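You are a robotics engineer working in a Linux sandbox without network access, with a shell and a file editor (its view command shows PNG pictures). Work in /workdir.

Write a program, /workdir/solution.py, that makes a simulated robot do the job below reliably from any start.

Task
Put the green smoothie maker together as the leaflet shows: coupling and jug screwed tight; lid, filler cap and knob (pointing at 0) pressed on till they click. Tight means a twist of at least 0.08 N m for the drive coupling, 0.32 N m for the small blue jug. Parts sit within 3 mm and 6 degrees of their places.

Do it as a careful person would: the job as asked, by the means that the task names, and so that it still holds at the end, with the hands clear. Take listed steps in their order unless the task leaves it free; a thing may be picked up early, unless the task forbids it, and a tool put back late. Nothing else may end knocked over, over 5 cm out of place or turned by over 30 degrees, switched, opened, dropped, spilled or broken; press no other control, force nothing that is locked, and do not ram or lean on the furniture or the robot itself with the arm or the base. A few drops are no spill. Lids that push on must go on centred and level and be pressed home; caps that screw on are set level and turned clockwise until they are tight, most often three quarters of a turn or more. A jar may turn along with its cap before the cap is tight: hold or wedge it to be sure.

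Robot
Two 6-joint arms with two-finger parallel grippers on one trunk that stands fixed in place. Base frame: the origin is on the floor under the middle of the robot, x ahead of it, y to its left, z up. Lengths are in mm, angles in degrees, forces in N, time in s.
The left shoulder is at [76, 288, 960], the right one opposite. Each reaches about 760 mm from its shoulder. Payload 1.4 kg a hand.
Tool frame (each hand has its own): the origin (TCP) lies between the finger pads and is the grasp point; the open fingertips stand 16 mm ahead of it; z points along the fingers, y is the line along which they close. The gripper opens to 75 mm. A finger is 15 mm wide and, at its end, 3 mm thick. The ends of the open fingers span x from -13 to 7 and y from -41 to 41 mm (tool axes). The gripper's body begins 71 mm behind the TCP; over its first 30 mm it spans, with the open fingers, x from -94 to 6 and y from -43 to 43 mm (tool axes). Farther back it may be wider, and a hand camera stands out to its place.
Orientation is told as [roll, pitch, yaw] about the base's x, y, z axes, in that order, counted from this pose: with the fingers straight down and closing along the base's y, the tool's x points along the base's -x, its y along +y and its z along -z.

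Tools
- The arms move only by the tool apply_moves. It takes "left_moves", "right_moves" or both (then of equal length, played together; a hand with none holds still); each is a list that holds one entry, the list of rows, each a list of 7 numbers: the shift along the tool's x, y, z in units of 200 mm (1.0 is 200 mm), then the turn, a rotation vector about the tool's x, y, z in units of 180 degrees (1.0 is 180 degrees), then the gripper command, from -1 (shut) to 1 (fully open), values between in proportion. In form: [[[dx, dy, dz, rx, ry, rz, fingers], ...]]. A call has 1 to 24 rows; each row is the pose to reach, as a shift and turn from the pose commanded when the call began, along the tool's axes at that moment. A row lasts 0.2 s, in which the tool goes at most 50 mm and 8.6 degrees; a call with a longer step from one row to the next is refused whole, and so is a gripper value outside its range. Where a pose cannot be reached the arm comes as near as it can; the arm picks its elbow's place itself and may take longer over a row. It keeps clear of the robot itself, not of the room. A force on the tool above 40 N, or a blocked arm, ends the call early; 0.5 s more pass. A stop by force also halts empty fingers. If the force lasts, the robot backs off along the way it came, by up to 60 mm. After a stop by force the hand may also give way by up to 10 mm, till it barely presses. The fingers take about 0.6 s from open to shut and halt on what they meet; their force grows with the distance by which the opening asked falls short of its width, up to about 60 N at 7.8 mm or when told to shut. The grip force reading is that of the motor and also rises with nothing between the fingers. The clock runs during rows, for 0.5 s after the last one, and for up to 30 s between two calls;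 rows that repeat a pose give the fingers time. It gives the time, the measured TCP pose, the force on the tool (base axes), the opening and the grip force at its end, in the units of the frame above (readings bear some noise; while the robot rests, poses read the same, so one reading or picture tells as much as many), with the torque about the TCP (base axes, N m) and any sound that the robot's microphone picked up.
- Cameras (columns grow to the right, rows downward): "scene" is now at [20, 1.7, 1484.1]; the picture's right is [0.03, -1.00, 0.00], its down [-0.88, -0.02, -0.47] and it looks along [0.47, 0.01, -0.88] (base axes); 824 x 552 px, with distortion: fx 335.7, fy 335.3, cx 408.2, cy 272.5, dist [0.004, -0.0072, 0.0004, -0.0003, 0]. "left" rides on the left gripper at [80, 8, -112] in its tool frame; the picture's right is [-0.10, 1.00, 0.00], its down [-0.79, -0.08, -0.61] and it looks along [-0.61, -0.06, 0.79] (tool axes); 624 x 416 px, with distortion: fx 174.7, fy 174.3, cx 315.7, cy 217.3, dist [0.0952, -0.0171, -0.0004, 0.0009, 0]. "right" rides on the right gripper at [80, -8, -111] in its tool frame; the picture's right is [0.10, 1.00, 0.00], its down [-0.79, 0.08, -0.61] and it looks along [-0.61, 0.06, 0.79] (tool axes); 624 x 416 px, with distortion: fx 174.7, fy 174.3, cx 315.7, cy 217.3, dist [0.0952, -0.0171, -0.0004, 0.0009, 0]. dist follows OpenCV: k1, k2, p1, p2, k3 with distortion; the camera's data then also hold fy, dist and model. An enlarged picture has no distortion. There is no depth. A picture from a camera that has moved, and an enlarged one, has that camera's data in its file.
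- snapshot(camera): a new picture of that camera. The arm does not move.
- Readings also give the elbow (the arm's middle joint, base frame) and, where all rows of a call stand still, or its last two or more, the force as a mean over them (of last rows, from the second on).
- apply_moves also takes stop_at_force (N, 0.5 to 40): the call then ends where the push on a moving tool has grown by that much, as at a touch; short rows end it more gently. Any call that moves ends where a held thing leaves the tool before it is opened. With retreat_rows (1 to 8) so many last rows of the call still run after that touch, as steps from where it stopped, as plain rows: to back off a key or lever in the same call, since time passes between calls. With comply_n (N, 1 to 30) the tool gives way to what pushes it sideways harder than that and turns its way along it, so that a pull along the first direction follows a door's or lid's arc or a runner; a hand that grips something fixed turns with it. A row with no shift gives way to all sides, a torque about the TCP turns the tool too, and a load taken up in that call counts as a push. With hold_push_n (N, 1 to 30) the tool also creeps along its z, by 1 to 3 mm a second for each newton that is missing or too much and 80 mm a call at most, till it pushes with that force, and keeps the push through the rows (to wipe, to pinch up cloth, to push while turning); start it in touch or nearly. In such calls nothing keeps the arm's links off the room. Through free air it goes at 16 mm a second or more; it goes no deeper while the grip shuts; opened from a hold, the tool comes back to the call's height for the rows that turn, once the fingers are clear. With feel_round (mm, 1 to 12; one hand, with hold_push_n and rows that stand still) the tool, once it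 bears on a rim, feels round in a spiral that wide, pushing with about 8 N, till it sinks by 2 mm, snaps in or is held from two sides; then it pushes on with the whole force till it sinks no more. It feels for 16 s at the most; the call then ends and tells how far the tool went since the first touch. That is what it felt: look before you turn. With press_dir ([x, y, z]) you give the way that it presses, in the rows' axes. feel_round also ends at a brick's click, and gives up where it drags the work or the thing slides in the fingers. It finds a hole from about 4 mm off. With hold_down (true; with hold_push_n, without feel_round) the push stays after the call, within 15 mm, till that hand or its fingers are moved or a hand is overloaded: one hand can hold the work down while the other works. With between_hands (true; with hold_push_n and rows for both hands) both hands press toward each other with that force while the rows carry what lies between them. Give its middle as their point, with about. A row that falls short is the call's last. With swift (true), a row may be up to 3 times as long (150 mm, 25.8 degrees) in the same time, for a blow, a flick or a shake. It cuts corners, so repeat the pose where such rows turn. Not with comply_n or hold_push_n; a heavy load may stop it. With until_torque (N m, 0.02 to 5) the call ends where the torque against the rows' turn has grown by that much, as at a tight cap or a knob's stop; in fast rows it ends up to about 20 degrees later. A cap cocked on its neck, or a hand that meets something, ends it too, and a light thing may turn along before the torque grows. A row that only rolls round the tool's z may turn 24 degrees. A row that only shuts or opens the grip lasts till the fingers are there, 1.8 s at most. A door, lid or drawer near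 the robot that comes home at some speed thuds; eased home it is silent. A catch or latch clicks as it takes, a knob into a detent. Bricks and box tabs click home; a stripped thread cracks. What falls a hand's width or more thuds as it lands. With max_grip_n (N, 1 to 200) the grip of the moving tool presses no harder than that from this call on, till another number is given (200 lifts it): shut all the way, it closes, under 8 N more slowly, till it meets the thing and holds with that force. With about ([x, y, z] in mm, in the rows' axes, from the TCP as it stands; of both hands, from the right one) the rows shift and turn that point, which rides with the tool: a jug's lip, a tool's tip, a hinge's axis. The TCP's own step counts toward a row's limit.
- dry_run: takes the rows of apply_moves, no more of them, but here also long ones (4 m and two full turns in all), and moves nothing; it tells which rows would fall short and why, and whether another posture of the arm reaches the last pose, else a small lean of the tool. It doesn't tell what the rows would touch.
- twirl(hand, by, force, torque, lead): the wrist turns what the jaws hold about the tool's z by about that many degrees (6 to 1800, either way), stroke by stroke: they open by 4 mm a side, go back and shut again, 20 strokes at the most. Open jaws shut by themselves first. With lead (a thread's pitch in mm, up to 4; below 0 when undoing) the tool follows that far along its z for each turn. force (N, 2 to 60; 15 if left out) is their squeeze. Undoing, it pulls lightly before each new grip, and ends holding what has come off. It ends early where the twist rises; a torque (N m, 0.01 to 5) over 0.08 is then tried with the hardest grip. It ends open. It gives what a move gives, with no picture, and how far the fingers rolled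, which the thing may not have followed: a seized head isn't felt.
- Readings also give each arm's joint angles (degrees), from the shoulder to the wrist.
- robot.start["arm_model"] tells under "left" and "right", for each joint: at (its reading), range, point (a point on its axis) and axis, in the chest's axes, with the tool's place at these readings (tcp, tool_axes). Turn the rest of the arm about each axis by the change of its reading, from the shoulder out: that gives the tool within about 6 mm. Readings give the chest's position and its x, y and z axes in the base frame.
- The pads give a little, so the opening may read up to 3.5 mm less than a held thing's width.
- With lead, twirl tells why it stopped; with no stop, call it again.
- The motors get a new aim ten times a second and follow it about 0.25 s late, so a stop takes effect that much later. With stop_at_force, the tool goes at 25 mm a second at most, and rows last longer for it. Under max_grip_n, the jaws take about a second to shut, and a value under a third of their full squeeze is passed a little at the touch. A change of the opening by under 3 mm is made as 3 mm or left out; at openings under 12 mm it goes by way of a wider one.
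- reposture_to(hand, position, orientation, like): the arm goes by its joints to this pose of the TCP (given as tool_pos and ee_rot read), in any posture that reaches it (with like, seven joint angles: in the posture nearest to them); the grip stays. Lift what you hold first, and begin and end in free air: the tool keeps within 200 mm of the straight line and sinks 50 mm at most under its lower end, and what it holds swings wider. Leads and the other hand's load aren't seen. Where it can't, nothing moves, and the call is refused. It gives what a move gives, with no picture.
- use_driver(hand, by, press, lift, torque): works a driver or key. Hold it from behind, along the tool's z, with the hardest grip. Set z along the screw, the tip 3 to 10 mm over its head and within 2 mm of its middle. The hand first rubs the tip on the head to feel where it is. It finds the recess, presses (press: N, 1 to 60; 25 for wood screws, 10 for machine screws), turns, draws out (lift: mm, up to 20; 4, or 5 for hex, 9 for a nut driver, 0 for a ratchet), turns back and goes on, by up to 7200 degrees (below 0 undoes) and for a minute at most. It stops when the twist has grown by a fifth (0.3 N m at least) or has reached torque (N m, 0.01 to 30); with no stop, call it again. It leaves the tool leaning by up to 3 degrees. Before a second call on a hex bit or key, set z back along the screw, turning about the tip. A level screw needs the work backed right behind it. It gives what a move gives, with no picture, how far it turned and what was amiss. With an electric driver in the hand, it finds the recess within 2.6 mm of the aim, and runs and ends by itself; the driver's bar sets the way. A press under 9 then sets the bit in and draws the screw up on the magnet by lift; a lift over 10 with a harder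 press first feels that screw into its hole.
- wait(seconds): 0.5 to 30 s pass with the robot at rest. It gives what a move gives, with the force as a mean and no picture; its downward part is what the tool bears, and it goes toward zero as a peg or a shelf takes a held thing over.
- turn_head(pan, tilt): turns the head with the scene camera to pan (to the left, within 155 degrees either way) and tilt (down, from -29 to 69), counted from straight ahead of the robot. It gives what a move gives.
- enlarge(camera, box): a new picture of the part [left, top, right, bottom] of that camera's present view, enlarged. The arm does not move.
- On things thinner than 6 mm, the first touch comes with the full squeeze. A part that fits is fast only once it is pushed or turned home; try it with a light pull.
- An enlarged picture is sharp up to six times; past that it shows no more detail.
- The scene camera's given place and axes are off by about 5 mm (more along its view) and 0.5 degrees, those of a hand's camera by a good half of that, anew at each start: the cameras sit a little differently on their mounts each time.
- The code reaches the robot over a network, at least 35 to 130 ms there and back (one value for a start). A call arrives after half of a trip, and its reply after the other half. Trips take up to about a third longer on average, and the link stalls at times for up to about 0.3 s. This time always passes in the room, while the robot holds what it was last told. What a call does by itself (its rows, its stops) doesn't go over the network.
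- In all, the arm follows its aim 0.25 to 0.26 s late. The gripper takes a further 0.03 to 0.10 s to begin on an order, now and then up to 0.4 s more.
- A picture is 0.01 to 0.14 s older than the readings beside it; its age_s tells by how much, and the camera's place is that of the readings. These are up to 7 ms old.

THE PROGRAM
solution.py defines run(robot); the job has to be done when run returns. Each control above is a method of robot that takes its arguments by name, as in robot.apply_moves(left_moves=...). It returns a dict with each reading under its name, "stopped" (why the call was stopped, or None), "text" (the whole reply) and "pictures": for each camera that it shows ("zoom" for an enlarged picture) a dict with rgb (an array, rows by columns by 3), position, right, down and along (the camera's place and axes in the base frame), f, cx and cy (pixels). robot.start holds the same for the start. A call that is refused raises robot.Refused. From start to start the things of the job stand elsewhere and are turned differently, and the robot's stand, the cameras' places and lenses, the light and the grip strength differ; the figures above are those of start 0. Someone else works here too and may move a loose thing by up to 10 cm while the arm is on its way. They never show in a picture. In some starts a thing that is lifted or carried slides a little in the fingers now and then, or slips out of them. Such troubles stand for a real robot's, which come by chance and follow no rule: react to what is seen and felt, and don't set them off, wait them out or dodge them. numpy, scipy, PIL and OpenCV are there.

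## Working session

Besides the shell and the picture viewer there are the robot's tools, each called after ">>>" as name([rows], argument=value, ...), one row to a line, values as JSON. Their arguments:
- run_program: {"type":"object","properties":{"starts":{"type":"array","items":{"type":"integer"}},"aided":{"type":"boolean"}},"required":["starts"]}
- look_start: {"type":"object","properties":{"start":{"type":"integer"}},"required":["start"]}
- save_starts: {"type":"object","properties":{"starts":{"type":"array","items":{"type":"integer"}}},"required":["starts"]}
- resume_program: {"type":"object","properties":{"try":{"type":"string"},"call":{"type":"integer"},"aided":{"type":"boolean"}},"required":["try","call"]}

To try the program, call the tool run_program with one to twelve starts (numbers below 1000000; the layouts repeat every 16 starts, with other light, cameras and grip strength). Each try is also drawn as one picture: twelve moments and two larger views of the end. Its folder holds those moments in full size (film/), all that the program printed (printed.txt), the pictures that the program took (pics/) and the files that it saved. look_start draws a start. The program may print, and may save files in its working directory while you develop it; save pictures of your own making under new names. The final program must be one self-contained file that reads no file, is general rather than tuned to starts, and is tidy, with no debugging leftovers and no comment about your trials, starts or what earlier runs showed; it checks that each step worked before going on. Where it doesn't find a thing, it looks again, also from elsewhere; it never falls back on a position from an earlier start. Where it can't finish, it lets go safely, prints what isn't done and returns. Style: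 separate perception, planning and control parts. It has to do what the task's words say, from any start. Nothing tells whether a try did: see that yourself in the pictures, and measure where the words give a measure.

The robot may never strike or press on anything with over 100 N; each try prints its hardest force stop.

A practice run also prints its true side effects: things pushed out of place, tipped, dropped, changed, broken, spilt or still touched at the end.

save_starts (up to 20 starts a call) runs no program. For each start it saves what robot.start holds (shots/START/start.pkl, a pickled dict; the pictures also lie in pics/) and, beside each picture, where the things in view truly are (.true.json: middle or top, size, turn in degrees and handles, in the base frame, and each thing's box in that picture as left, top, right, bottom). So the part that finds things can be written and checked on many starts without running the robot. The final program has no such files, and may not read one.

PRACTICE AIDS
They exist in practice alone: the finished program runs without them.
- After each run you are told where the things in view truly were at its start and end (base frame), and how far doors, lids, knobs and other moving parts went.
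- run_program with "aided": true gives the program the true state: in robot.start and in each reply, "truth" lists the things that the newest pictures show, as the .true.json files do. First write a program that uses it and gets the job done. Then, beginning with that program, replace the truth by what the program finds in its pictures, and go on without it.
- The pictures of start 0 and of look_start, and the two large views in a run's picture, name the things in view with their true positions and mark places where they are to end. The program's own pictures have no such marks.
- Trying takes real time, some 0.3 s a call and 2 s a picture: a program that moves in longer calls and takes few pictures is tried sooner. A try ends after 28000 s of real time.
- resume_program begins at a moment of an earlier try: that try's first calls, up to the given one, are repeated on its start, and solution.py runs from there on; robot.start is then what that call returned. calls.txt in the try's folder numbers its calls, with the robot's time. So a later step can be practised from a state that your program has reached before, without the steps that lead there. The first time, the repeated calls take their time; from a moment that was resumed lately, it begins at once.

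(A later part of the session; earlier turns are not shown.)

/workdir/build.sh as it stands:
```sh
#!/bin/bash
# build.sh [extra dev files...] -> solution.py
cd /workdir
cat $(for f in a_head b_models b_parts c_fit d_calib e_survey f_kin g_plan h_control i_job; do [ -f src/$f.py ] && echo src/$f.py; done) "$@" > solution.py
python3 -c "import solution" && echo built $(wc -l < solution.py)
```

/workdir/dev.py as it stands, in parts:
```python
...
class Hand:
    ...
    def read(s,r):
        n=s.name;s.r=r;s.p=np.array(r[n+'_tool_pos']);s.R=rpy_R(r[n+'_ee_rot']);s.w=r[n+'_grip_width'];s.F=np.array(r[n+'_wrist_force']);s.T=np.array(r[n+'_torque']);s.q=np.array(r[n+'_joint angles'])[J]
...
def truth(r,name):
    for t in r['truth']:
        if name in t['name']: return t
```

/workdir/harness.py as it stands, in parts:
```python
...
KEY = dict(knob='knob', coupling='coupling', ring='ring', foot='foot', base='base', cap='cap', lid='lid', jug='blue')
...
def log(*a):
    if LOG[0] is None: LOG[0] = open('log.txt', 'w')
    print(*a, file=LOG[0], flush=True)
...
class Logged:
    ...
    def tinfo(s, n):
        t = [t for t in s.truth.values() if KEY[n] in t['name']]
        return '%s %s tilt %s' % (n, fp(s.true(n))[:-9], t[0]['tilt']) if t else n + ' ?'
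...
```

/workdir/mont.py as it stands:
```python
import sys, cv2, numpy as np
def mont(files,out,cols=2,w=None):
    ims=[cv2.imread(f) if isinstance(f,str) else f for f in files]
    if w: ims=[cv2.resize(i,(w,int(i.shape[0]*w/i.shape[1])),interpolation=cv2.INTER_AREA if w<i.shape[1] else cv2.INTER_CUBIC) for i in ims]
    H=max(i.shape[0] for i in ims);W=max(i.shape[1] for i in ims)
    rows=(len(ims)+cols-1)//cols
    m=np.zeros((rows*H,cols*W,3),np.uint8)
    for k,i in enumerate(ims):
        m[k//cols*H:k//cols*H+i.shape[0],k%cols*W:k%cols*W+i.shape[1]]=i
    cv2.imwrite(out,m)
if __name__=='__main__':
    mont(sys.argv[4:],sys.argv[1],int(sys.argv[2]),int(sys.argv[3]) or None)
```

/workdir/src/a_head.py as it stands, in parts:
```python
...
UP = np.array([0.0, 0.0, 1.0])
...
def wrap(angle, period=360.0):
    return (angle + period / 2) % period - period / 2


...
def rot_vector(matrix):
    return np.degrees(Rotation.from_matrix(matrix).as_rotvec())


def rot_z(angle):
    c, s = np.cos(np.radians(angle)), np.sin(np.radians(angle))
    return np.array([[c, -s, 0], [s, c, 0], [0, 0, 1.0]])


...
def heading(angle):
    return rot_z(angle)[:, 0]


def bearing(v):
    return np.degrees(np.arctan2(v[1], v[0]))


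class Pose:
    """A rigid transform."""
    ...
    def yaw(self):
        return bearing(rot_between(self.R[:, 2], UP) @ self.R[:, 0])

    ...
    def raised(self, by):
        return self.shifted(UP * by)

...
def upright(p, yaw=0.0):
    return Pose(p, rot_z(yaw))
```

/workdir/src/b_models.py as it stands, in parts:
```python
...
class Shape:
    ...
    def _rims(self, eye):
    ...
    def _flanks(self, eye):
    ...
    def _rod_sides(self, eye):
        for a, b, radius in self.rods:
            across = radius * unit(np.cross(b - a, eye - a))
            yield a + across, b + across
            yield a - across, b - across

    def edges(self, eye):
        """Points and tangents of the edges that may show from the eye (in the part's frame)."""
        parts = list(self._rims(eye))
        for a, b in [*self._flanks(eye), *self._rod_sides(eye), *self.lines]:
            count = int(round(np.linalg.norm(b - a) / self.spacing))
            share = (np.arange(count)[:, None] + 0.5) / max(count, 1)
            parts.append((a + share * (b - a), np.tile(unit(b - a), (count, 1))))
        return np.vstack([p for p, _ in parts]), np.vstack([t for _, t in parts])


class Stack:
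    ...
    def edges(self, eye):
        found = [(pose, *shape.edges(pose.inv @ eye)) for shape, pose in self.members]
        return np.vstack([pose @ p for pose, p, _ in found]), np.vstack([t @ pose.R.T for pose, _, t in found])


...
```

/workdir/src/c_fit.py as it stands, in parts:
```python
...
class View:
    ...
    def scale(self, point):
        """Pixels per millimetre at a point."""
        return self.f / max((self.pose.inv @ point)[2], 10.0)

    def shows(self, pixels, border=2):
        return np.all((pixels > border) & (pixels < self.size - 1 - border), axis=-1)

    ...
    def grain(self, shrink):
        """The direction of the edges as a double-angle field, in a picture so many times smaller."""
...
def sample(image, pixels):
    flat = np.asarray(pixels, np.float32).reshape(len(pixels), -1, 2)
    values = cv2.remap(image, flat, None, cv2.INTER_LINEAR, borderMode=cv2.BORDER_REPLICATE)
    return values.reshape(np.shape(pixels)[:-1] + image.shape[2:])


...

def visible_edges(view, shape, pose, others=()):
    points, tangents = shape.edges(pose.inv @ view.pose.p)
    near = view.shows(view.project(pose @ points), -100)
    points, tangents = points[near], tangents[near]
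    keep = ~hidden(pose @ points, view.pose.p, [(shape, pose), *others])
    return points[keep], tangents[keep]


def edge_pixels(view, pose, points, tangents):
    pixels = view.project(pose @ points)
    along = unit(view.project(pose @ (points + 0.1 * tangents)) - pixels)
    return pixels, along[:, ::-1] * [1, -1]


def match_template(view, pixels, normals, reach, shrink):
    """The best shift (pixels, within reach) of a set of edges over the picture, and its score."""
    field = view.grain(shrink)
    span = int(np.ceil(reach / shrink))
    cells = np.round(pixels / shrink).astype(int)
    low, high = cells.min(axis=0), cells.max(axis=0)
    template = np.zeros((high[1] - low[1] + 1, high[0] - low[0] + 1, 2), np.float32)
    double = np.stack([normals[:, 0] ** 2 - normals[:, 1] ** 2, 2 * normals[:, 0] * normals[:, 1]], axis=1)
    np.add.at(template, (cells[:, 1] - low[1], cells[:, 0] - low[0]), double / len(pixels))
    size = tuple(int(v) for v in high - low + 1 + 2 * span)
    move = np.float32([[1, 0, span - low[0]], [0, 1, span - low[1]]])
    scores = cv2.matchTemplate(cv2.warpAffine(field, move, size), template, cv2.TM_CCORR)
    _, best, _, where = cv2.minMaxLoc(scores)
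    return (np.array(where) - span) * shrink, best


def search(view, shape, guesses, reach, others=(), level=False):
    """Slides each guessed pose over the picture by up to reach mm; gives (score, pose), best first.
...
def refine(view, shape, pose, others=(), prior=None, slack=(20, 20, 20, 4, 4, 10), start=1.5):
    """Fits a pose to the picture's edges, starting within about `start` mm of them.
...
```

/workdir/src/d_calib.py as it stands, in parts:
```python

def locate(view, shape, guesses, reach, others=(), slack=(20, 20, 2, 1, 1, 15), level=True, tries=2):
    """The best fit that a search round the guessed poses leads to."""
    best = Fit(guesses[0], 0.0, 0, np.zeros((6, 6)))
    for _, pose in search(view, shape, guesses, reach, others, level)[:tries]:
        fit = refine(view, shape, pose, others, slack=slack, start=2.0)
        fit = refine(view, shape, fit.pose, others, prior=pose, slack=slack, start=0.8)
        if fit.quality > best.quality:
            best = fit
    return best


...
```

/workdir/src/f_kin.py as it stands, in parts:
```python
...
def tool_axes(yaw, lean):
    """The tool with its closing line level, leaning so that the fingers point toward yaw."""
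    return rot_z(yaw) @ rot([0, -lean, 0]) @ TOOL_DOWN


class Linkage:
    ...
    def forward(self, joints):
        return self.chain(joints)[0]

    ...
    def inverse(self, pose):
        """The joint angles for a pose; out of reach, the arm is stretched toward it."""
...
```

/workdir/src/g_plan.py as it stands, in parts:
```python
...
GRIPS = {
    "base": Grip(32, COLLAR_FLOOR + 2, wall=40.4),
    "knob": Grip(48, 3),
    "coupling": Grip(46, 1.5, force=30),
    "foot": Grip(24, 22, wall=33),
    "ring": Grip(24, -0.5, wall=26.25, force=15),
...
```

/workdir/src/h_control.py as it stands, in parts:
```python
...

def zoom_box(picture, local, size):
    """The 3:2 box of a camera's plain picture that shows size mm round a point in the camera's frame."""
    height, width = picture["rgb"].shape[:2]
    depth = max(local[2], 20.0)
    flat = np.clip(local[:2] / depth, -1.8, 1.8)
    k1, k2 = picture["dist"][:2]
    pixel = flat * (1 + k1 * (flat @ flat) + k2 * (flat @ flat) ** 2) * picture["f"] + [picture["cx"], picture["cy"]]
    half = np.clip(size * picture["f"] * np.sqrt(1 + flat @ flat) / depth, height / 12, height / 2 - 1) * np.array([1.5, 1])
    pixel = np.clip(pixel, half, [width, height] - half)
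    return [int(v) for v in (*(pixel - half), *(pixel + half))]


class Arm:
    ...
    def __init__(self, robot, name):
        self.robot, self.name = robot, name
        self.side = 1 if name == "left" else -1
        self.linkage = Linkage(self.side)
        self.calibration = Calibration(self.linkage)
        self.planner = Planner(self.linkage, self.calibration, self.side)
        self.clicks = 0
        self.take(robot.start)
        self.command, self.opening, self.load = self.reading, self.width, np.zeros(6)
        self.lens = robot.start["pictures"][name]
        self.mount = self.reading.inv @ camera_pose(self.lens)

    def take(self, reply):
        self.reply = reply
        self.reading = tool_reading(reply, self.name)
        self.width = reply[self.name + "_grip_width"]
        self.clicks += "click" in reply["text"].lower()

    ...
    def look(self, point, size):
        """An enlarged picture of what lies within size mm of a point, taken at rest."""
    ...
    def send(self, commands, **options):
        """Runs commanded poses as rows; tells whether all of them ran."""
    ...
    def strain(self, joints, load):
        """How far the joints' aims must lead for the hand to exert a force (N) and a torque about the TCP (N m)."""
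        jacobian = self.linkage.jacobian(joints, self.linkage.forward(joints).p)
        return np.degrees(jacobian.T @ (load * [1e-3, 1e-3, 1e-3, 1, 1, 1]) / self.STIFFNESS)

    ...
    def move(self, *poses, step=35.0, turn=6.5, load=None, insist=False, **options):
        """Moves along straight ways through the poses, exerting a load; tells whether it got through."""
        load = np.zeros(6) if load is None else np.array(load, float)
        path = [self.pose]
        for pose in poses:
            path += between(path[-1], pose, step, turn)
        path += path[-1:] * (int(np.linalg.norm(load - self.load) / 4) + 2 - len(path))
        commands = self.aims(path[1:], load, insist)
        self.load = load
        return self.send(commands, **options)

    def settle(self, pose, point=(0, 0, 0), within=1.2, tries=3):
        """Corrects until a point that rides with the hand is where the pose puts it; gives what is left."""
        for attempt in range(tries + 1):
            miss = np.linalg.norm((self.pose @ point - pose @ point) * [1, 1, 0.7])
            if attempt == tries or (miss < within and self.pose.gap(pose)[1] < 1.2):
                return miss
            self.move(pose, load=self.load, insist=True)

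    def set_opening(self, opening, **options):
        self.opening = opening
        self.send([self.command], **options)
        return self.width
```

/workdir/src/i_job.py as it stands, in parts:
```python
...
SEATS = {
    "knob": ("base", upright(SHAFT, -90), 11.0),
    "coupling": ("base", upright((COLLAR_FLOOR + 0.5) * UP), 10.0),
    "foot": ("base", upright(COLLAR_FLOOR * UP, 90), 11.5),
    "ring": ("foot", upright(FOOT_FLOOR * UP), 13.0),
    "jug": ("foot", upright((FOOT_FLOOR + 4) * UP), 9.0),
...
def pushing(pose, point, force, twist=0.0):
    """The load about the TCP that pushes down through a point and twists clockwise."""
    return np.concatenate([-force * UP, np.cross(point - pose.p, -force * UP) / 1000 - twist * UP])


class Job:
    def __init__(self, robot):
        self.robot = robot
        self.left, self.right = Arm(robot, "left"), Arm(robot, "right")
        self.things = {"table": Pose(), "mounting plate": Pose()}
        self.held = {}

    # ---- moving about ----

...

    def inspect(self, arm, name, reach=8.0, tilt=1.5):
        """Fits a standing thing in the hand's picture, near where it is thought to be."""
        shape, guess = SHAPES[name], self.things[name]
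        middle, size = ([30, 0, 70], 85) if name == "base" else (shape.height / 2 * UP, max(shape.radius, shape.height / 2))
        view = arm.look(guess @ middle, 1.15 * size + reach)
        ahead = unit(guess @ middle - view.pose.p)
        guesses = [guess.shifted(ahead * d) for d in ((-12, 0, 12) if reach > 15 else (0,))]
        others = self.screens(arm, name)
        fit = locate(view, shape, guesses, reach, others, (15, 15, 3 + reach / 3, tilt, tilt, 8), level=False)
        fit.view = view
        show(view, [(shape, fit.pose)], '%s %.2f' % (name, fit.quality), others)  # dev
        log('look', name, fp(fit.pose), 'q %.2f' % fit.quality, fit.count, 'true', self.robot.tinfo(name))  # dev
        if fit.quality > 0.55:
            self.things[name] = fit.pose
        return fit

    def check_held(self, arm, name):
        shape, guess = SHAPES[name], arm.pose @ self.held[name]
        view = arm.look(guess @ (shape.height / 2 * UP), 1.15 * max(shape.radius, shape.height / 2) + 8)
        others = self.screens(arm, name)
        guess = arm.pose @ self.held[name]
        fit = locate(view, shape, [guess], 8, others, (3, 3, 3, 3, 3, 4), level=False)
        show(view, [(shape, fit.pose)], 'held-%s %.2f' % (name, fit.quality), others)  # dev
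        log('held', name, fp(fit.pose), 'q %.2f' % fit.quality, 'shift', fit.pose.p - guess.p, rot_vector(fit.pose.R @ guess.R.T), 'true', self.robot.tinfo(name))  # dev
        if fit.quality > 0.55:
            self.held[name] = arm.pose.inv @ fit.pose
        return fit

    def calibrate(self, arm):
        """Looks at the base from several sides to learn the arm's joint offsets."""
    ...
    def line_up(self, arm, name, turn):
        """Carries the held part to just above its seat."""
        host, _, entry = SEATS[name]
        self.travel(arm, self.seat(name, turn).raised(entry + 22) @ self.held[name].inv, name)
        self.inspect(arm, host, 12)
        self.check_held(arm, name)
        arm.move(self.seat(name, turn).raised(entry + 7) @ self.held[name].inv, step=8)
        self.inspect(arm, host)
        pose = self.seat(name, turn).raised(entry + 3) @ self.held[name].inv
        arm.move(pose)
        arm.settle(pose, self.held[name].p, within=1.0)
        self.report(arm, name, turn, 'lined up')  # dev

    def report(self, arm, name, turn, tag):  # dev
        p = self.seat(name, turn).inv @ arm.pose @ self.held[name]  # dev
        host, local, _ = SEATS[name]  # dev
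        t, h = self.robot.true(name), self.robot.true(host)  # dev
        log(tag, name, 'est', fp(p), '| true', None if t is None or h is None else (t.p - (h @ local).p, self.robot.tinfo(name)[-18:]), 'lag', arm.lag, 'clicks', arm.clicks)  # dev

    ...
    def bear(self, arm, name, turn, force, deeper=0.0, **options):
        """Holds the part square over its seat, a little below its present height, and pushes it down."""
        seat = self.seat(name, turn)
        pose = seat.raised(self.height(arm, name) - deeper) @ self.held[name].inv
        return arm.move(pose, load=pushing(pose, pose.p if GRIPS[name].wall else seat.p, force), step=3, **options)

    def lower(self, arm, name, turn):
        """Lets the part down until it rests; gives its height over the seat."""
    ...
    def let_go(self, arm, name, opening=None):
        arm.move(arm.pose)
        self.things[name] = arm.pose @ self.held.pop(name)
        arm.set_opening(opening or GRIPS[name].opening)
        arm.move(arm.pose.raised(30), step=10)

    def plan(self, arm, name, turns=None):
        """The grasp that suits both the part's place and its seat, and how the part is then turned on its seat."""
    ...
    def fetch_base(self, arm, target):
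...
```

View /tmp/m.png

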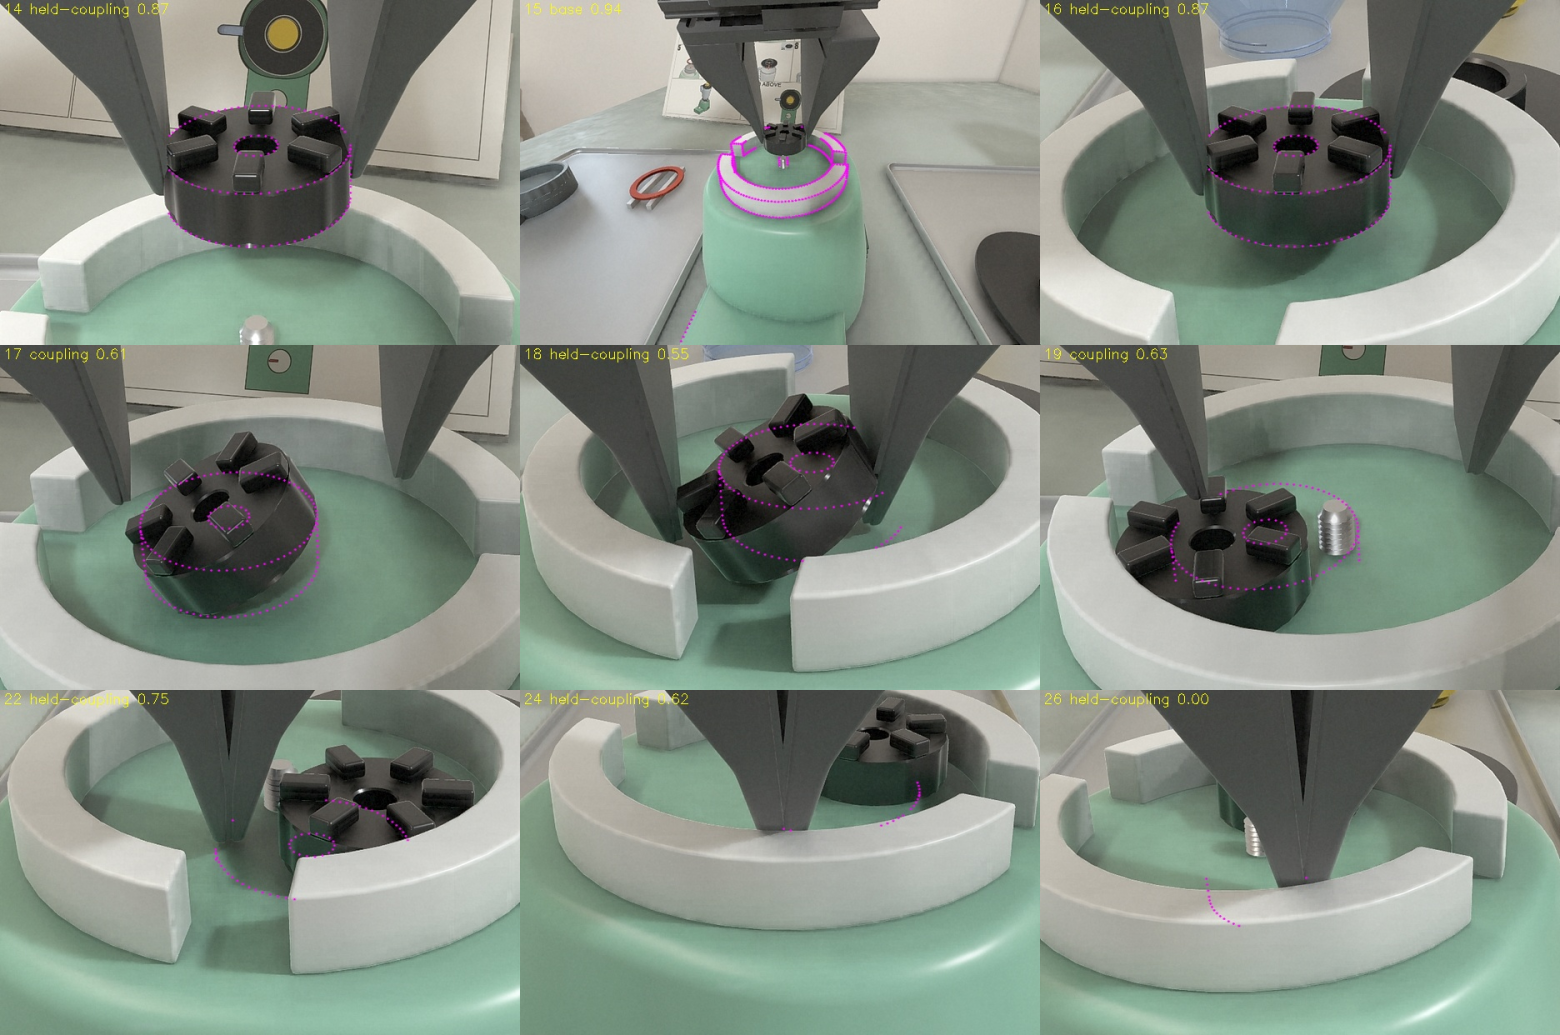

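```bash
cd /workdir; d=runs/012_start12/dbg; e=runs/012_start10/dbg; grep -n "foot" runs/012_start12/log.txt | head -8 | cut -c1-170; python3 mont.py /tmp/m.png 3 520 $d/010* $d/011* $d/012* $d/014* $d/016* $d/017* $d/025* $e/015* $e/016*
```

```text
34:plan foot 1.5908865631855877 20 1 -30 0.07463612031807543
36:look foot [525.6 362.4 739.7] yaw -119.4 tilt 0.6 q 0.86 367 true foot [542. 353. 744.] yaw -120.0 tilt 0
38:look foot [526.4 359.9 741.4] yaw -119.4 tilt 0.4 q 0.72 328 true foot [542. 353. 744.] yaw -120.0 tilt 0
43:reach foot [2.1 2.9 2.9]
45:look foot [532.  359.8 740.6] yaw -119.4 tilt 0.2 q 0.72 315 true foot [548. 354. 744.] yaw -112.0 tilt 0
47:held foot [529.3 360.2 753.8] yaw -119.3 tilt 0.8 q 0.71 shift [-0.   0.1  0.1] [-0.  0.  0.] true foot [545. 354. 755.] yaw -112.0 tilt 1
50:held foot [503.    2.2 865.9] yaw -89.2 tilt 0.7 q 0.68 shift [ 0.  -0.1  0. ] [-0.2  0.   1.1] true foot [513.   0. 865.] yaw -84.0 tilt 1
57:lined up foot est [-0.8 -1.  16.4] yaw 0.0 tilt 0.1 | true (array([-2.5,  2.6, 15.2]), '] yaw -84.0 tilt 1') lag [ 0.1 -1.3 -1.1  0.3 -0.3  0. ] clicks 0
```

View /tmp/m.png

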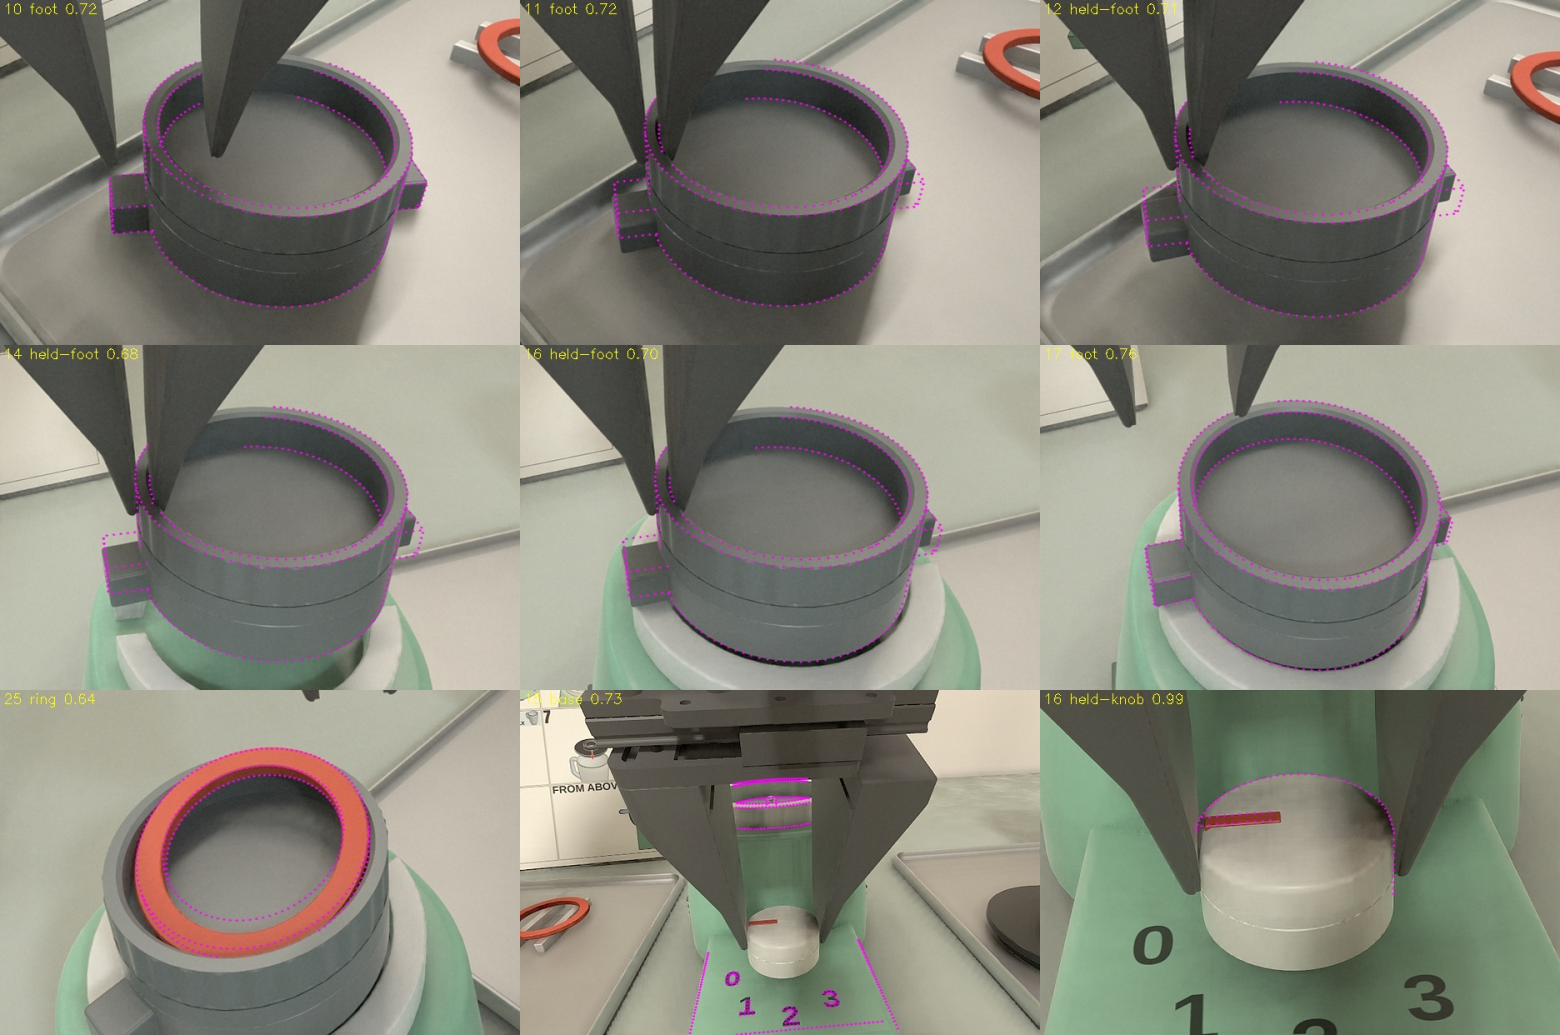

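```bash
cd /workdir; python3 - <<'E'
import re
def sub(path, a, b, n=1):
    s = open(path).read(); assert a in s, (path, a); open(path, 'w').write(s.replace(a, b, n))
sub('src/b_models.py', '''    def edges(self, eye):
        """Points and tangents of the edges that may show from the eye (in the part's frame)."""
        parts = list(self._rims(eye))
        for a, b in [*self._flanks(eye), *self._rod_sides(eye), *self.lines]:''', '''    def edges(self, eye, marks=False):
        """Points and tangents of the edges that may show from the eye; with marks, those that tell the yaw."""
        parts = [] if marks else list(self._rims(eye))
        for a, b in [*(() if marks else self._flanks(eye)), *self._rod_sides(eye), *self.lines]:''')
sub('src/b_models.py', '''    def edges(self, eye):
        found = [(pose, *shape.edges(pose.inv @ eye)) for shape, pose in self.members]''', '''    def edges(self, eye, marks=False):
        found = [(pose, *shape.edges(pose.inv @ eye)) for shape, pose in self.members]''')
sub('src/c_fit.py', '''def visible_edges(view, shape, pose, others=()):
    points, tangents = shape.edges(pose.inv @ view.pose.p)''', '''def visible_edges(view, shape, pose, others=(), marks=False):
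    points, tangents = shape.edges(pose.inv @ view.pose.p, marks)''')
sub('src/c_fit.py', '''def match_template(''', '''def double_angle(normals):
    return np.stack([normals[:, 0] ** 2 - normals[:, 1] ** 2, 2 * normals[:, 0] * normals[:, 1]], axis=1)


def best_yaw(view, shape, pose, turns, others=()):
    """The pose turned about its axis by that one of turns which fits the shape's marks best."""
    shrink = int(np.clip(round(0.5 * view.scale(pose.p)), 1, 4))
    scores = []
    for turn in turns:
        turned = pose @ upright((0, 0, 0), turn)
        pixels, normals = edge_pixels(view, turned, *visible_edges(view, shape, turned, others, marks=True))
        agreement = np.sum(sample(view.grain(shrink), pixels / shrink) * double_angle(normals), axis=1) if len(pixels) else []
        scores.append(np.sum(agreement * view.shows(pixels)) / (len(pixels) + 10))
    return pose @ upright((0, 0, 0), turns[np.argmax(scores)])


def match_template(''')
sub('src/c_fit.py', '''    double = np.stack([normals[:, 0] ** 2 - normals[:, 1] ** 2, 2 * normals[:, 0] * normals[:, 1]], axis=1)
    np.add.at(template, (cells[:, 1] - low[1], cells[:, 0] - low[0]), double / len(pixels))''', '''    np.add.at(template, (cells[:, 1] - low[1], cells[:, 0] - low[0]), double_angle(normals) / len(pixels))''')
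sub('src/d_calib.py', '''level=True, tries=2):
    """The best fit that a search round the guessed poses leads to."""''', '''level=True, tries=2, sweep=0):
    """The best fit that a search round the guessed poses, and through yaws within sweep, leads to."""''')
sub('src/d_calib.py', '''        fit = refine(view, shape, fit.pose, others, prior=pose, slack=slack, start=0.8)
''', '''        if sweep:
            fit.pose = best_yaw(view, shape, fit.pose, np.arange(-sweep, sweep + 1, 1.5), others)
            pose = pose @ upright((0, 0, 0), wrap(fit.pose.yaw - pose.yaw))
        fit = refine(view, shape, fit.pose, others, prior=pose, slack=slack, start=0.8)
''')
sub('src/h_control.py', '''    def set_opening(''', '''    def creep(self, point, steps, push=0.0):
        """Shifts a point in the hand by small steps (x, y, z, turn) and leans on what it meets with push N.

        Only the wrist and the shoulder move; the swing and the elbow stay put in their friction.
        """
        joints, aim = self.joints, self.linkage.inverse(self.command)
        if self.ways is None:
            lead = aim - joints - self.SAG - self.strain(joints, self.load)
            aim[[0, 2]] -= lead[[0, 2]]
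            self.ways = np.clip(lead / self.FRICTION, -1, 1)
        load = pushing(self.pose, point, push)
        aim += self.strain(joints, load - self.load)
        jacobian = np.radians(self.linkage.jacobian(joints + self.calibration.offsets, point)[[0, 1, 2, 5]])
        jacobian[3] = np.degrees(jacobian[3])
        commands, ways = [], self.ways
        for step in np.array(steps, float):
            change = np.zeros(6)
            change[1] = np.linalg.solve(jacobian[:, [1, 3, 4, 5]], step)[0]
            change[1] *= change[1] * step[2] < 0
            change[3:] = np.linalg.solve(jacobian[[0, 1, 3], 3:], (step - jacobian @ change)[[0, 1, 3]])
            turned = np.where(np.abs(change) > 0.04, np.sign(change), ways)
            aim = aim + change + (turned - ways) * self.FRICTION
            commands.append(self.linkage.forward(aim))
            ways = turned
        self.load = load
        self.ways = ways if self.send(commands) else None

    def set_opening(''')
sub('src/h_control.py', '''        self.load = load
        return self.send(commands, **options)''', '''        self.load, self.ways = load, None
        return self.send(commands, **options)''')
sub('src/h_control.py', '''        self.clicks = 0
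''', '''        self.clicks, self.ways = 0, None
''')
s = open('src/i_job.py').read()
m = re.search(r'def pushing\(.*?\n\n\n', s, re.S); open('src/i_job.py', 'w').write(s.replace(m.group(0), ''))
sub('src/h_control.py', 'def zoom_box(', m.group(0) + 'def zoom_box(')
sub('src/i_job.py', '''def inspect(self, arm, name, reach=8.0, tilt=1.5):''', '''def inspect(self, arm, name, reach=8.0, tilt=1.5, focus=None):''')
sub('src/i_job.py', '''        view = arm.look(guess @ middle, 1.15 * size + reach)''', '''        if focus is not None:
            middle, size = focus
        view = arm.look(guess @ middle, 1.15 * size + reach)''')
sub('src/i_job.py', '''tilt, tilt, 8), level=False)''', '''tilt, tilt, 8), level=False, sweep=15 * (name in KEYED))''')
sub('src/i_job.py', '''(3, 3, 3, 3, 3, 4), level=False)''', '''(3, 3, 3, 3, 3, 4), level=False, sweep=15 * (name in KEYED))''')
sub('src/i_job.py', '''class Job:''', '''KEYED = ("knob", "foot", "jug")
FOCUS = {"knob": ((104, 0, 36), 42), "coupling": ((0, 0, 98), 45), "foot": ((0, 0, 98), 45)}


class Job:''')
sub('src/i_job.py', '-90), 11.0)', '-90), 8.3)')
sub('src/i_job.py', '* UP), 10.0)', '* UP), 6.8)')
sub('src/i_job.py', '90), 11.5)', '90), 11.25)')
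s = open('src/i_job.py').read()
a = s.index("        arm.move(self.seat(name, turn).raised(entry + 7)"); b = s.index("    def report(")
s = s[:a] + '''        arm.move(self.seat(name, turn).raised(entry + 8) @ self.held[name].inv, step=8)

    def gauge(self, arm, name, turn):
        """How far the held part is from its seat (x, y, z, yaw), by a picture of the thing that takes it."""
        self.inspect(arm, SEATS[name][0], 6, focus=FOCUS.get(name))
        seat, part = self.seat(name, turn), arm.pose @ self.held[name]
        self.report(arm, name, turn, 'gauge')  # dev
        return np.append(part.p - seat.p, wrap(part.yaw - seat.yaw) * (name in KEYED))

    def insert(self, arm, name, turn):
        entry = SEATS[name][2]
        for _ in range(10):
            off = self.gauge(arm, name, turn)
            high, true = off[2] - entry, np.linalg.norm(off[:2]) < 0.5 and abs(off[3]) < 0.7
            if high < -1.5:
                return True
            down = high + 4 if true and high < 2.5 or high < 0.4 else max(0.0, 0.7 * (high - 1.2))
            arm.creep((arm.pose @ self.held[name]).p, [[-off[0], -off[1], 0, -off[3]], [0, 0, -down / 2, 0], [0, 0, -down / 2, 0]])
            if down > high:
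                break
        off = self.gauge(arm, name, turn)
        if off[2] - entry < -1.5:
            return True
        angle = np.arange(0, 24 * 4 + 1) * 36.0
        way = np.array([[*(0.8 + a / 600) * heading(a)[:2], 0, 3 * (name in KEYED) * np.sin(np.radians(a * 0.31))] for a in angle])
        steps = np.diff(np.vstack([np.zeros(4), way]), axis=0)
        for first in range(0, 96, 12):
            arm.creep((arm.pose @ self.held[name]).p, steps[first:first + 12], 0.7)
            log('spiral', first, way[first + 11])  # dev
            off = self.gauge(arm, name, turn)
            if off[2] - entry < -1.5:
                return True
        return False

''' + s[b:]
s = s.replace("p = self.seat(name, turn).inv @ arm.pose @ self.held[name]  # dev", "S, P = self.seat(name, turn), arm.pose @ self.held[name]; p = Pose(P.p - S.p, P.R @ S.R.T)  # dev")
open('src/i_job.py', 'w').write(s)
E
cat > exp2.py <<'E'

def begin(robot):
    J = Job(Logged(robot))
    J.right.move(Pose([230, -430, 1000], tool_axes(0, 0))); J.left.move(Pose([230, 430, 1000], tool_axes(0, 0)))
    J.robot.turn_head(pan=0, tilt=57); J.robot.snapshot(camera='scene')
    for n in KEY: J.things[n] = J.robot.true(n)
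    return J

def press(J, A, name, turn, forces=(4, 8, 12, 16, 20, 25, 30)):
    c = A.clicks
    for f in forces:
        J.bear(A, name, turn, f, deeper=1); J.gauge(A, name, turn)
        if A.clicks > c: break
    J.check_held(A, name); J.report(A, name, turn, 'pressed')

def strokes(J, A, name, lean, side, hi, lo, n, force, piece=30):
    grip = GRIPS[name]
    for k in range(n):
        part = J.things[name] if k else A.pose @ J.held[name]
        seat = J.seat(name, 0); part = Pose(seat @ [0, 0, (seat.inv @ part).p[2]], seat.R @ rot_z(part.yaw - seat.yaw))
        if k:
            A.move(*[grip.pose(part, y, lean, side).raised(4) for y in np.linspace(lo, hi, 12)], turn=8)
            fit = J.inspect(A, name, 5); part = J.things[name]
            if fit.quality < .7 or J.robot.true(name).p[2] < 832.5 and k < 2: break
            pose = grip.pose(part, hi, lean, side); A.move(pose); A.settle(pose, within=1.5)
            A.set_opening(0, max_grip_n=10); J.held[name] = A.pose.inv @ part
        s = A.pose; axis = (s @ J.held[name]).p; y0 = bearing(-s.R[:, 0] + s.R[:, 2] * np.sign(lean)); a0 = 0
        for a in np.append(np.arange(piece, y0 - lo - 5, piece), y0 - lo):
            P = [s.turned(-UP * b, axis) for b in np.linspace(a0, a, 7)[1:]]; a0 = a
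            ok = A.move(*P, load=pushing(s, s.p, force))
            log('turn', k, '%.0f' % a, rot_vector(A.pose.R @ s.R.T), (A.pose @ J.held[name]).p - axis, J.robot.tinfo(name), 'base', J.robot.tinfo('base')[-18:], 'lag', A.lag)
            if not ok: break
        J.gauge(A, name, 0)
        A.move(A.pose); J.things[name] = A.pose @ J.held.pop(name); A.set_opening(grip.opening - 4)
        if not ok: break
    A.move(A.pose.raised(35))

def run(robot):
    J = begin(robot); L, R = J.left, J.right
    which = WHICH[tuple(int(v) for v in [t for t in J.robot.truth.values() if 'base' in t['name']][0]['centre'][:2])]
    J.calibrate(L)
    J.fetch_base(L, np.array([480, 0, 0]))
    if which == 'knob':
        m, g, turn = J.plan(L, 'knob', [0]); J.take(L, 'knob', *g); J.line_up(L, 'knob', 0); ok = J.insert(L, 'knob', 0); print('inserted', ok)
        if ok: press(J, L, 'knob', 0); J.let_go(L, 'knob'); J.inspect(L, 'knob', tilt=5)
    if which == 'coupling':
        c = J.things['coupling']; y = bearing(c.p - L.linkage.root); az = bearing(J.things['base'].p - L.linkage.root)
        turn = c.yaw + az + 45 - y - J.things['base'].yaw
        J.take(L, 'coupling', y, 25, 0); J.line_up(L, 'coupling', turn); ok = J.insert(L, 'coupling', turn); print('inserted', ok)
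        if ok: L.set_opening(0, max_grip_n=10); strokes(J, L, 'coupling', 25, 0, az + 45, az - 45, 10, 2)
    if which == 'foot':
        m, g, turn = J.plan(L, 'foot', [0, 180]); turn = round(turn / 180) * 180
        J.take(L, 'foot', *g); J.line_up(L, 'foot', turn); ok = J.insert(L, 'foot', turn); print('inserted', ok)
        if ok: J.lower(L, 'foot', turn); J.check_held(L, 'foot'); J.gauge(L, 'foot', turn); J.let_go(L, 'foot'); J.inspect(L, 'foot', tilt=5)
E
cat > which.py <<'E'

WHICH={(425, -21): None, (609, -7): 'foot', (458, 6): None, (411, -28): None, (499, -116): 'coupling', (481, -99): 'knob', (512, -16): 'knob', (528, -18): 'coupling', (542, 43): 'knob', (582, -69): None, (505, -4): 'knob', (492, -121): 'foot', (524, 15): 'foot', (584, 47): 'foot', (514, 22): 'coupling', (418, -31): None}
E
./build.sh harness.py which.py exp2.py
```

```text
built 1304
```

>>> run_program(starts=[10,5,7,14,12,11], aided=true)

```text
start 10: the program ran to its end; ended at 76 s after 65 calls; force stops 0; side effects: none; picture: runs/013_start10/film.png
truly, at the start (base frame, mm): green motor base middle [505.0, -4.0, 792.0], turned -85.0 degrees; jug foot middle [559.0, 310.0, 760.0], turned -172.0 degrees; sealing ring middle [528.0, 180.0, 754.0], turned -90.0 degrees; speed knob middle [421.0, 314.0, 753.0], turned -131.0 degrees; drive coupling middle [433.0, 180.0, 750.0], turned -90.0 degrees; small blue jug middle [568.0, -336.0, 819.0], turned 93.0 degrees; small black lid middle [472.0, -205.0, 759.0], turned -87.0 degrees; yellow filler cap middle [454.0, -369.0, 758.0], turned -87.0 degrees; baking tray middle [488.0, 240.0, 746.0], turned -90.0 degrees; baking tray middle [520.0, -281.0, 746.0], turned -87.0 degrees
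truly, at the end (base frame, mm): green motor base middle [461.0, -7.0, 792.0], turned -84.0 degrees; jug foot middle [559.0, 310.0, 760.0], turned -172.0 degrees; sealing ring middle [528.0, 180.0, 754.0], turned -90.0 degrees; speed knob middle [404.0, -13.0, 785.0], turned -95.0 degrees; drive coupling middle [433.0, 180.0, 750.0], turned -90.0 degrees; small blue jug middle [568.0, -336.0, 819.0], turned 93.0 degrees; small black lid middle [472.0, -205.0, 759.0], turned -87.0 degrees; yellow filler cap middle [454.0, -369.0, 758.0], turned -87.0 degrees; baking tray middle [488.0, 240.0, 746.0], turned -90.0 degrees; baking tray middle [520.0, -281.0, 746.0], turned -87.0 degrees; leaflet middle [754.0, 261.0, 873.0], turned -83.0 degrees
inserted True

start 5: the program ran to its end; ended at 86 s after 76 calls; force stops 0; side effects: none; picture: runs/013_start5/film.png
truly, at the start (base frame, mm): green motor base middle [481.0, -99.0, 792.0], turned -88.0 degrees; jug foot middle [617.0, 226.0, 760.0], turned 60.0 degrees; sealing ring middle [578.0, 80.0, 754.0], turned -90.0 degrees; speed knob middle [512.0, 155.0, 753.0], turned 109.0 degrees; drive coupling middle [483.0, 80.0, 750.0], turned -90.0 degrees; small blue jug middle [564.0, -461.0, 819.0], turned 92.0 degrees; small black lid middle [470.0, -330.0, 759.0], turned -88.0 degrees; yellow filler cap middle [450.0, -494.0, 758.0], turned -88.0 degrees; baking tray middle [517.0, -406.0, 746.0], turned -88.0 degrees
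truly, at the end (base frame, mm): green motor base middle [461.0, -25.0, 792.0], turned -94.0 degrees; jug foot middle [623.0, 265.0, 760.0], turned 56.0 degrees; sealing ring middle [574.0, 122.0, 754.0], turned -94.0 degrees; speed knob middle [513.0, 201.0, 753.0], turned 105.0 degrees; drive coupling middle [479.0, 128.0, 750.0], turned -94.0 degrees; small blue jug middle [564.0, -461.0, 819.0], turned 92.0 degrees; small black lid middle [470.0, -330.0, 759.0], turned -88.0 degrees; yellow filler cap middle [450.0, -494.0, 758.0], turned -88.0 degrees; baking tray middle [538.0, 185.0, 746.0], turned -94.0 degrees; baking tray middle [517.0, -406.0, 746.0], turned -88.0 degrees
inserted True

start 7: the program ran to its end; ended at 96 s after 79 calls; force stops 0; side effects: mini coupling is still touched; picture: runs/013_start7/film.png
truly, at the start (base frame, mm): green motor base middle [528.0, -18.0, 792.0], turned -97.0 degrees; jug foot middle [542.0, 311.0, 760.0], turned 28.0 degrees; sealing ring middle [574.0, 174.0, 754.0], turned -88.0 degrees; speed knob middle [438.0, 225.0, 753.0], turned 137.0 degrees; drive coupling middle [479.0, 171.0, 750.0], turned -88.0 degrees; small blue jug middle [570.0, -326.0, 819.0], turned 91.0 degrees; small black lid middle [477.0, -194.0, 759.0], turned -89.0 degrees; yellow filler cap middle [455.0, -357.0, 758.0], turned -89.0 degrees; baking tray middle [533.0, 232.0, 746.0], turned -88.0 degrees; baking tray middle [524.0, -271.0, 746.0], turned -89.0 degrees
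truly, at the end (base frame, mm): green motor base middle [484.0, 6.0, 792.0], turned -86.0 degrees; jug foot middle [542.0, 311.0, 760.0], turned 28.0 degrees; sealing ring middle [574.0, 174.0, 754.0], turned -88.0 degrees; speed knob middle [438.0, 225.0, 753.0], turned 137.0 degrees; drive coupling middle [486.0, 21.0, 850.0], turned -55.0 degrees; small blue jug middle [570.0, -326.0, 819.0], turned 91.0 degrees; small black lid middle [477.0, -194.0, 759.0], turned -89.0 degrees; yellow filler cap middle [455.0, -357.0, 758.0], turned -89.0 degrees; baking tray middle [533.0, 232.0, 746.0], turned -88.0 degrees; baking tray middle [524.0, -271.0, 746.0], turned -89.0 degrees; leaflet middle [864.0, 118.0, 873.0], turned -100.0 degrees
inserted False

start 14: the program ran to its end; ended at 74 s after 54 calls; force stops 0; side effects: none; picture: runs/013_start14/film.png
truly, at the start (base frame, mm): green motor base middle [514.0, 22.0, 792.0], turned -86.0 degrees; jug foot middle [422.0, 321.0, 760.0], turned 85.0 degrees; sealing ring middle [513.0, 228.0, 754.0], turned -86.0 degrees; speed knob middle [637.0, 252.0, 749.0], turned 167.0 degrees; drive coupling middle [418.0, 222.0, 750.0], turned -86.0 degrees; small blue jug middle [553.0, -298.0, 819.0], turned 105.0 degrees; small black lid middle [431.0, -191.0, 759.0], turned -75.0 degrees; yellow filler cap middle [449.0, -355.0, 758.0], turned -75.0 degrees; baking tray middle [469.0, 286.0, 746.0], turned -86.0 degrees; baking tray middle [495.0, -255.0, 746.0], turned -75.0 degrees
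truly, at the end (base frame, mm): green motor base middle [461.0, 0.0, 792.0], turned -87.0 degrees; jug foot middle [422.0, 321.0, 760.0], turned 85.0 degrees; sealing ring middle [513.0, 228.0, 754.0], turned -86.0 degrees; speed knob middle [637.0, 252.0, 749.0], turned 167.0 degrees; drive coupling middle [416.0, 161.0, 750.0], turned -81.0 degrees; small blue jug middle [553.0, -298.0, 819.0], turned 105.0 degrees; small black lid middle [431.0, -191.0, 759.0], turned -75.0 degrees; yellow filler cap middle [449.0, -355.0, 758.0], turned -75.0 degrees; baking tray middle [495.0, -255.0, 746.0], turned -75.0 degrees; baking tray middle [469.0, 286.0, 746.0], turned -86.0 degrees; leaflet middle [784.0, 144.0, 873.0], turned -86.0 degrees
inserted True

start 12: the program crashed; ended at 53 s after 39 calls; force stops 0; side effects: none; picture: runs/013_start12/film.png
truly, at the start (base frame, mm): green motor base middle [524.0, 15.0, 792.0], turned -92.0 degrees; jug foot middle [542.0, 353.0, 760.0], turned -120.0 degrees; sealing ring middle [525.0, 216.0, 754.0], turned -83.0 degrees; speed knob middle [421.0, 276.0, 753.0], turned 172.0 degrees; drive coupling middle [431.0, 204.0, 750.0], turned -83.0 degrees; small blue jug middle [561.0, -284.0, 819.0], turned 98.0 degrees; small black lid middle [453.0, -163.0, 759.0], turned -82.0 degrees; yellow filler cap middle [451.0, -328.0, 758.0], turned -82.0 degrees; baking tray middle [509.0, -234.0, 746.0], turned -82.0 degrees; baking tray middle [478.0, 270.0, 746.0], turned -83.0 degrees
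truly, at the end (base frame, mm): green motor base middle [468.0, -2.0, 792.0], turned -94.0 degrees; jug foot middle [564.0, 387.0, 765.0], turned -105.0 degrees; sealing ring middle [525.0, 216.0, 754.0], turned -83.0 degrees; speed knob middle [421.0, 276.0, 753.0], turned 172.0 degrees; drive coupling middle [431.0, 204.0, 750.0], turned -83.0 degrees; small blue jug middle [561.0, -284.0, 819.0], turned 98.0 degrees; small black lid middle [453.0, -163.0, 759.0], turned -82.0 degrees; yellow filler cap middle [451.0, -328.0, 758.0], turned -82.0 degrees; baking tray middle [478.0, 270.0, 746.0], turned -83.0 degrees; leaflet middle [782.0, 263.0, 873.0], turned -79.0 degrees; baking tray middle [509.0, -234.0, 746.0], turned -82.0 degrees
Traceback (most recent call last):
  File "solution.py", line 1303, in run
    J.take(L, 'foot', *g); J.line_up(L, 'foot', turn); ok = J.insert(L, 'foot', turn); print('inserted', ok)
                           ~~~~~~~~~^^^^^^^^^^^^^^^^^
  File "solution.py", line 1102, in line_up
    self.travel(arm, self.seat(name, turn).raised(entry + 22) @ self.held[name].inv, name)
    ~~~~~~~~~~~^^^^^^^^^^^^^^^^^^^^^^^^^^^^^^^^^^^^^^^^^^^^^^^^^^^^^^^^^^^^^^^^^^^^^^^^^^^
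  File "solution.py", line 1013, in travel
    raise Trouble(f"the {arm.name} arm was stopped on its way")
<run_path>.Trouble: the left arm was stopped on its way

start 11: the program ran to its end; ended at 77 s after 63 calls; force stops 0; side effects: none; picture: runs/013_start11/film.png
truly, at the start (base frame, mm): green motor base middle [492.0, -121.0, 792.0], turned -82.0 degrees; jug foot middle [568.0, 185.0, 760.0], turned 5.0 degrees; sealing ring middle [560.0, 82.0, 754.0], turned -88.0 degrees; speed knob middle [431.0, 264.0, 753.0], turned 93.0 degrees; drive coupling middle [465.0, 79.0, 750.0], turned -88.0 degrees; small blue jug middle [552.0, -441.0, 819.0], turned 83.0 degrees; small black lid middle [478.0, -297.0, 759.0], turned -97.0 degrees; yellow filler cap middle [434.0, -456.0, 758.0], turned -97.0 degrees; baking tray middle [514.0, -380.0, 746.0], turned -97.0 degrees; baking tray middle [518.0, 141.0, 746.0], turned -88.0 degrees
truly, at the end (base frame, mm): green motor base middle [454.0, -27.0, 792.0], turned -79.0 degrees; jug foot middle [561.0, 234.0, 760.0], turned 0.0 degrees; sealing ring middle [544.0, 133.0, 754.0], turned -93.0 degrees; speed knob middle [431.0, 325.0, 753.0], turned 88.0 degrees; drive coupling middle [450.0, 138.0, 750.0], turned -93.0 degrees; small blue jug middle [552.0, -441.0, 819.0], turned 83.0 degrees; small black lid middle [478.0, -297.0, 759.0], turned -97.0 degrees; yellow filler cap middle [434.0, -456.0, 758.0], turned -97.0 degrees; baking tray middle [508.0, 195.0, 746.0], turned -93.0 degrees; baking tray middle [514.0, -380.0, 746.0], turned -97.0 degrees; leaflet middle [841.0, 97.0, 873.0], turned -74.0 degrees
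inserted True
```

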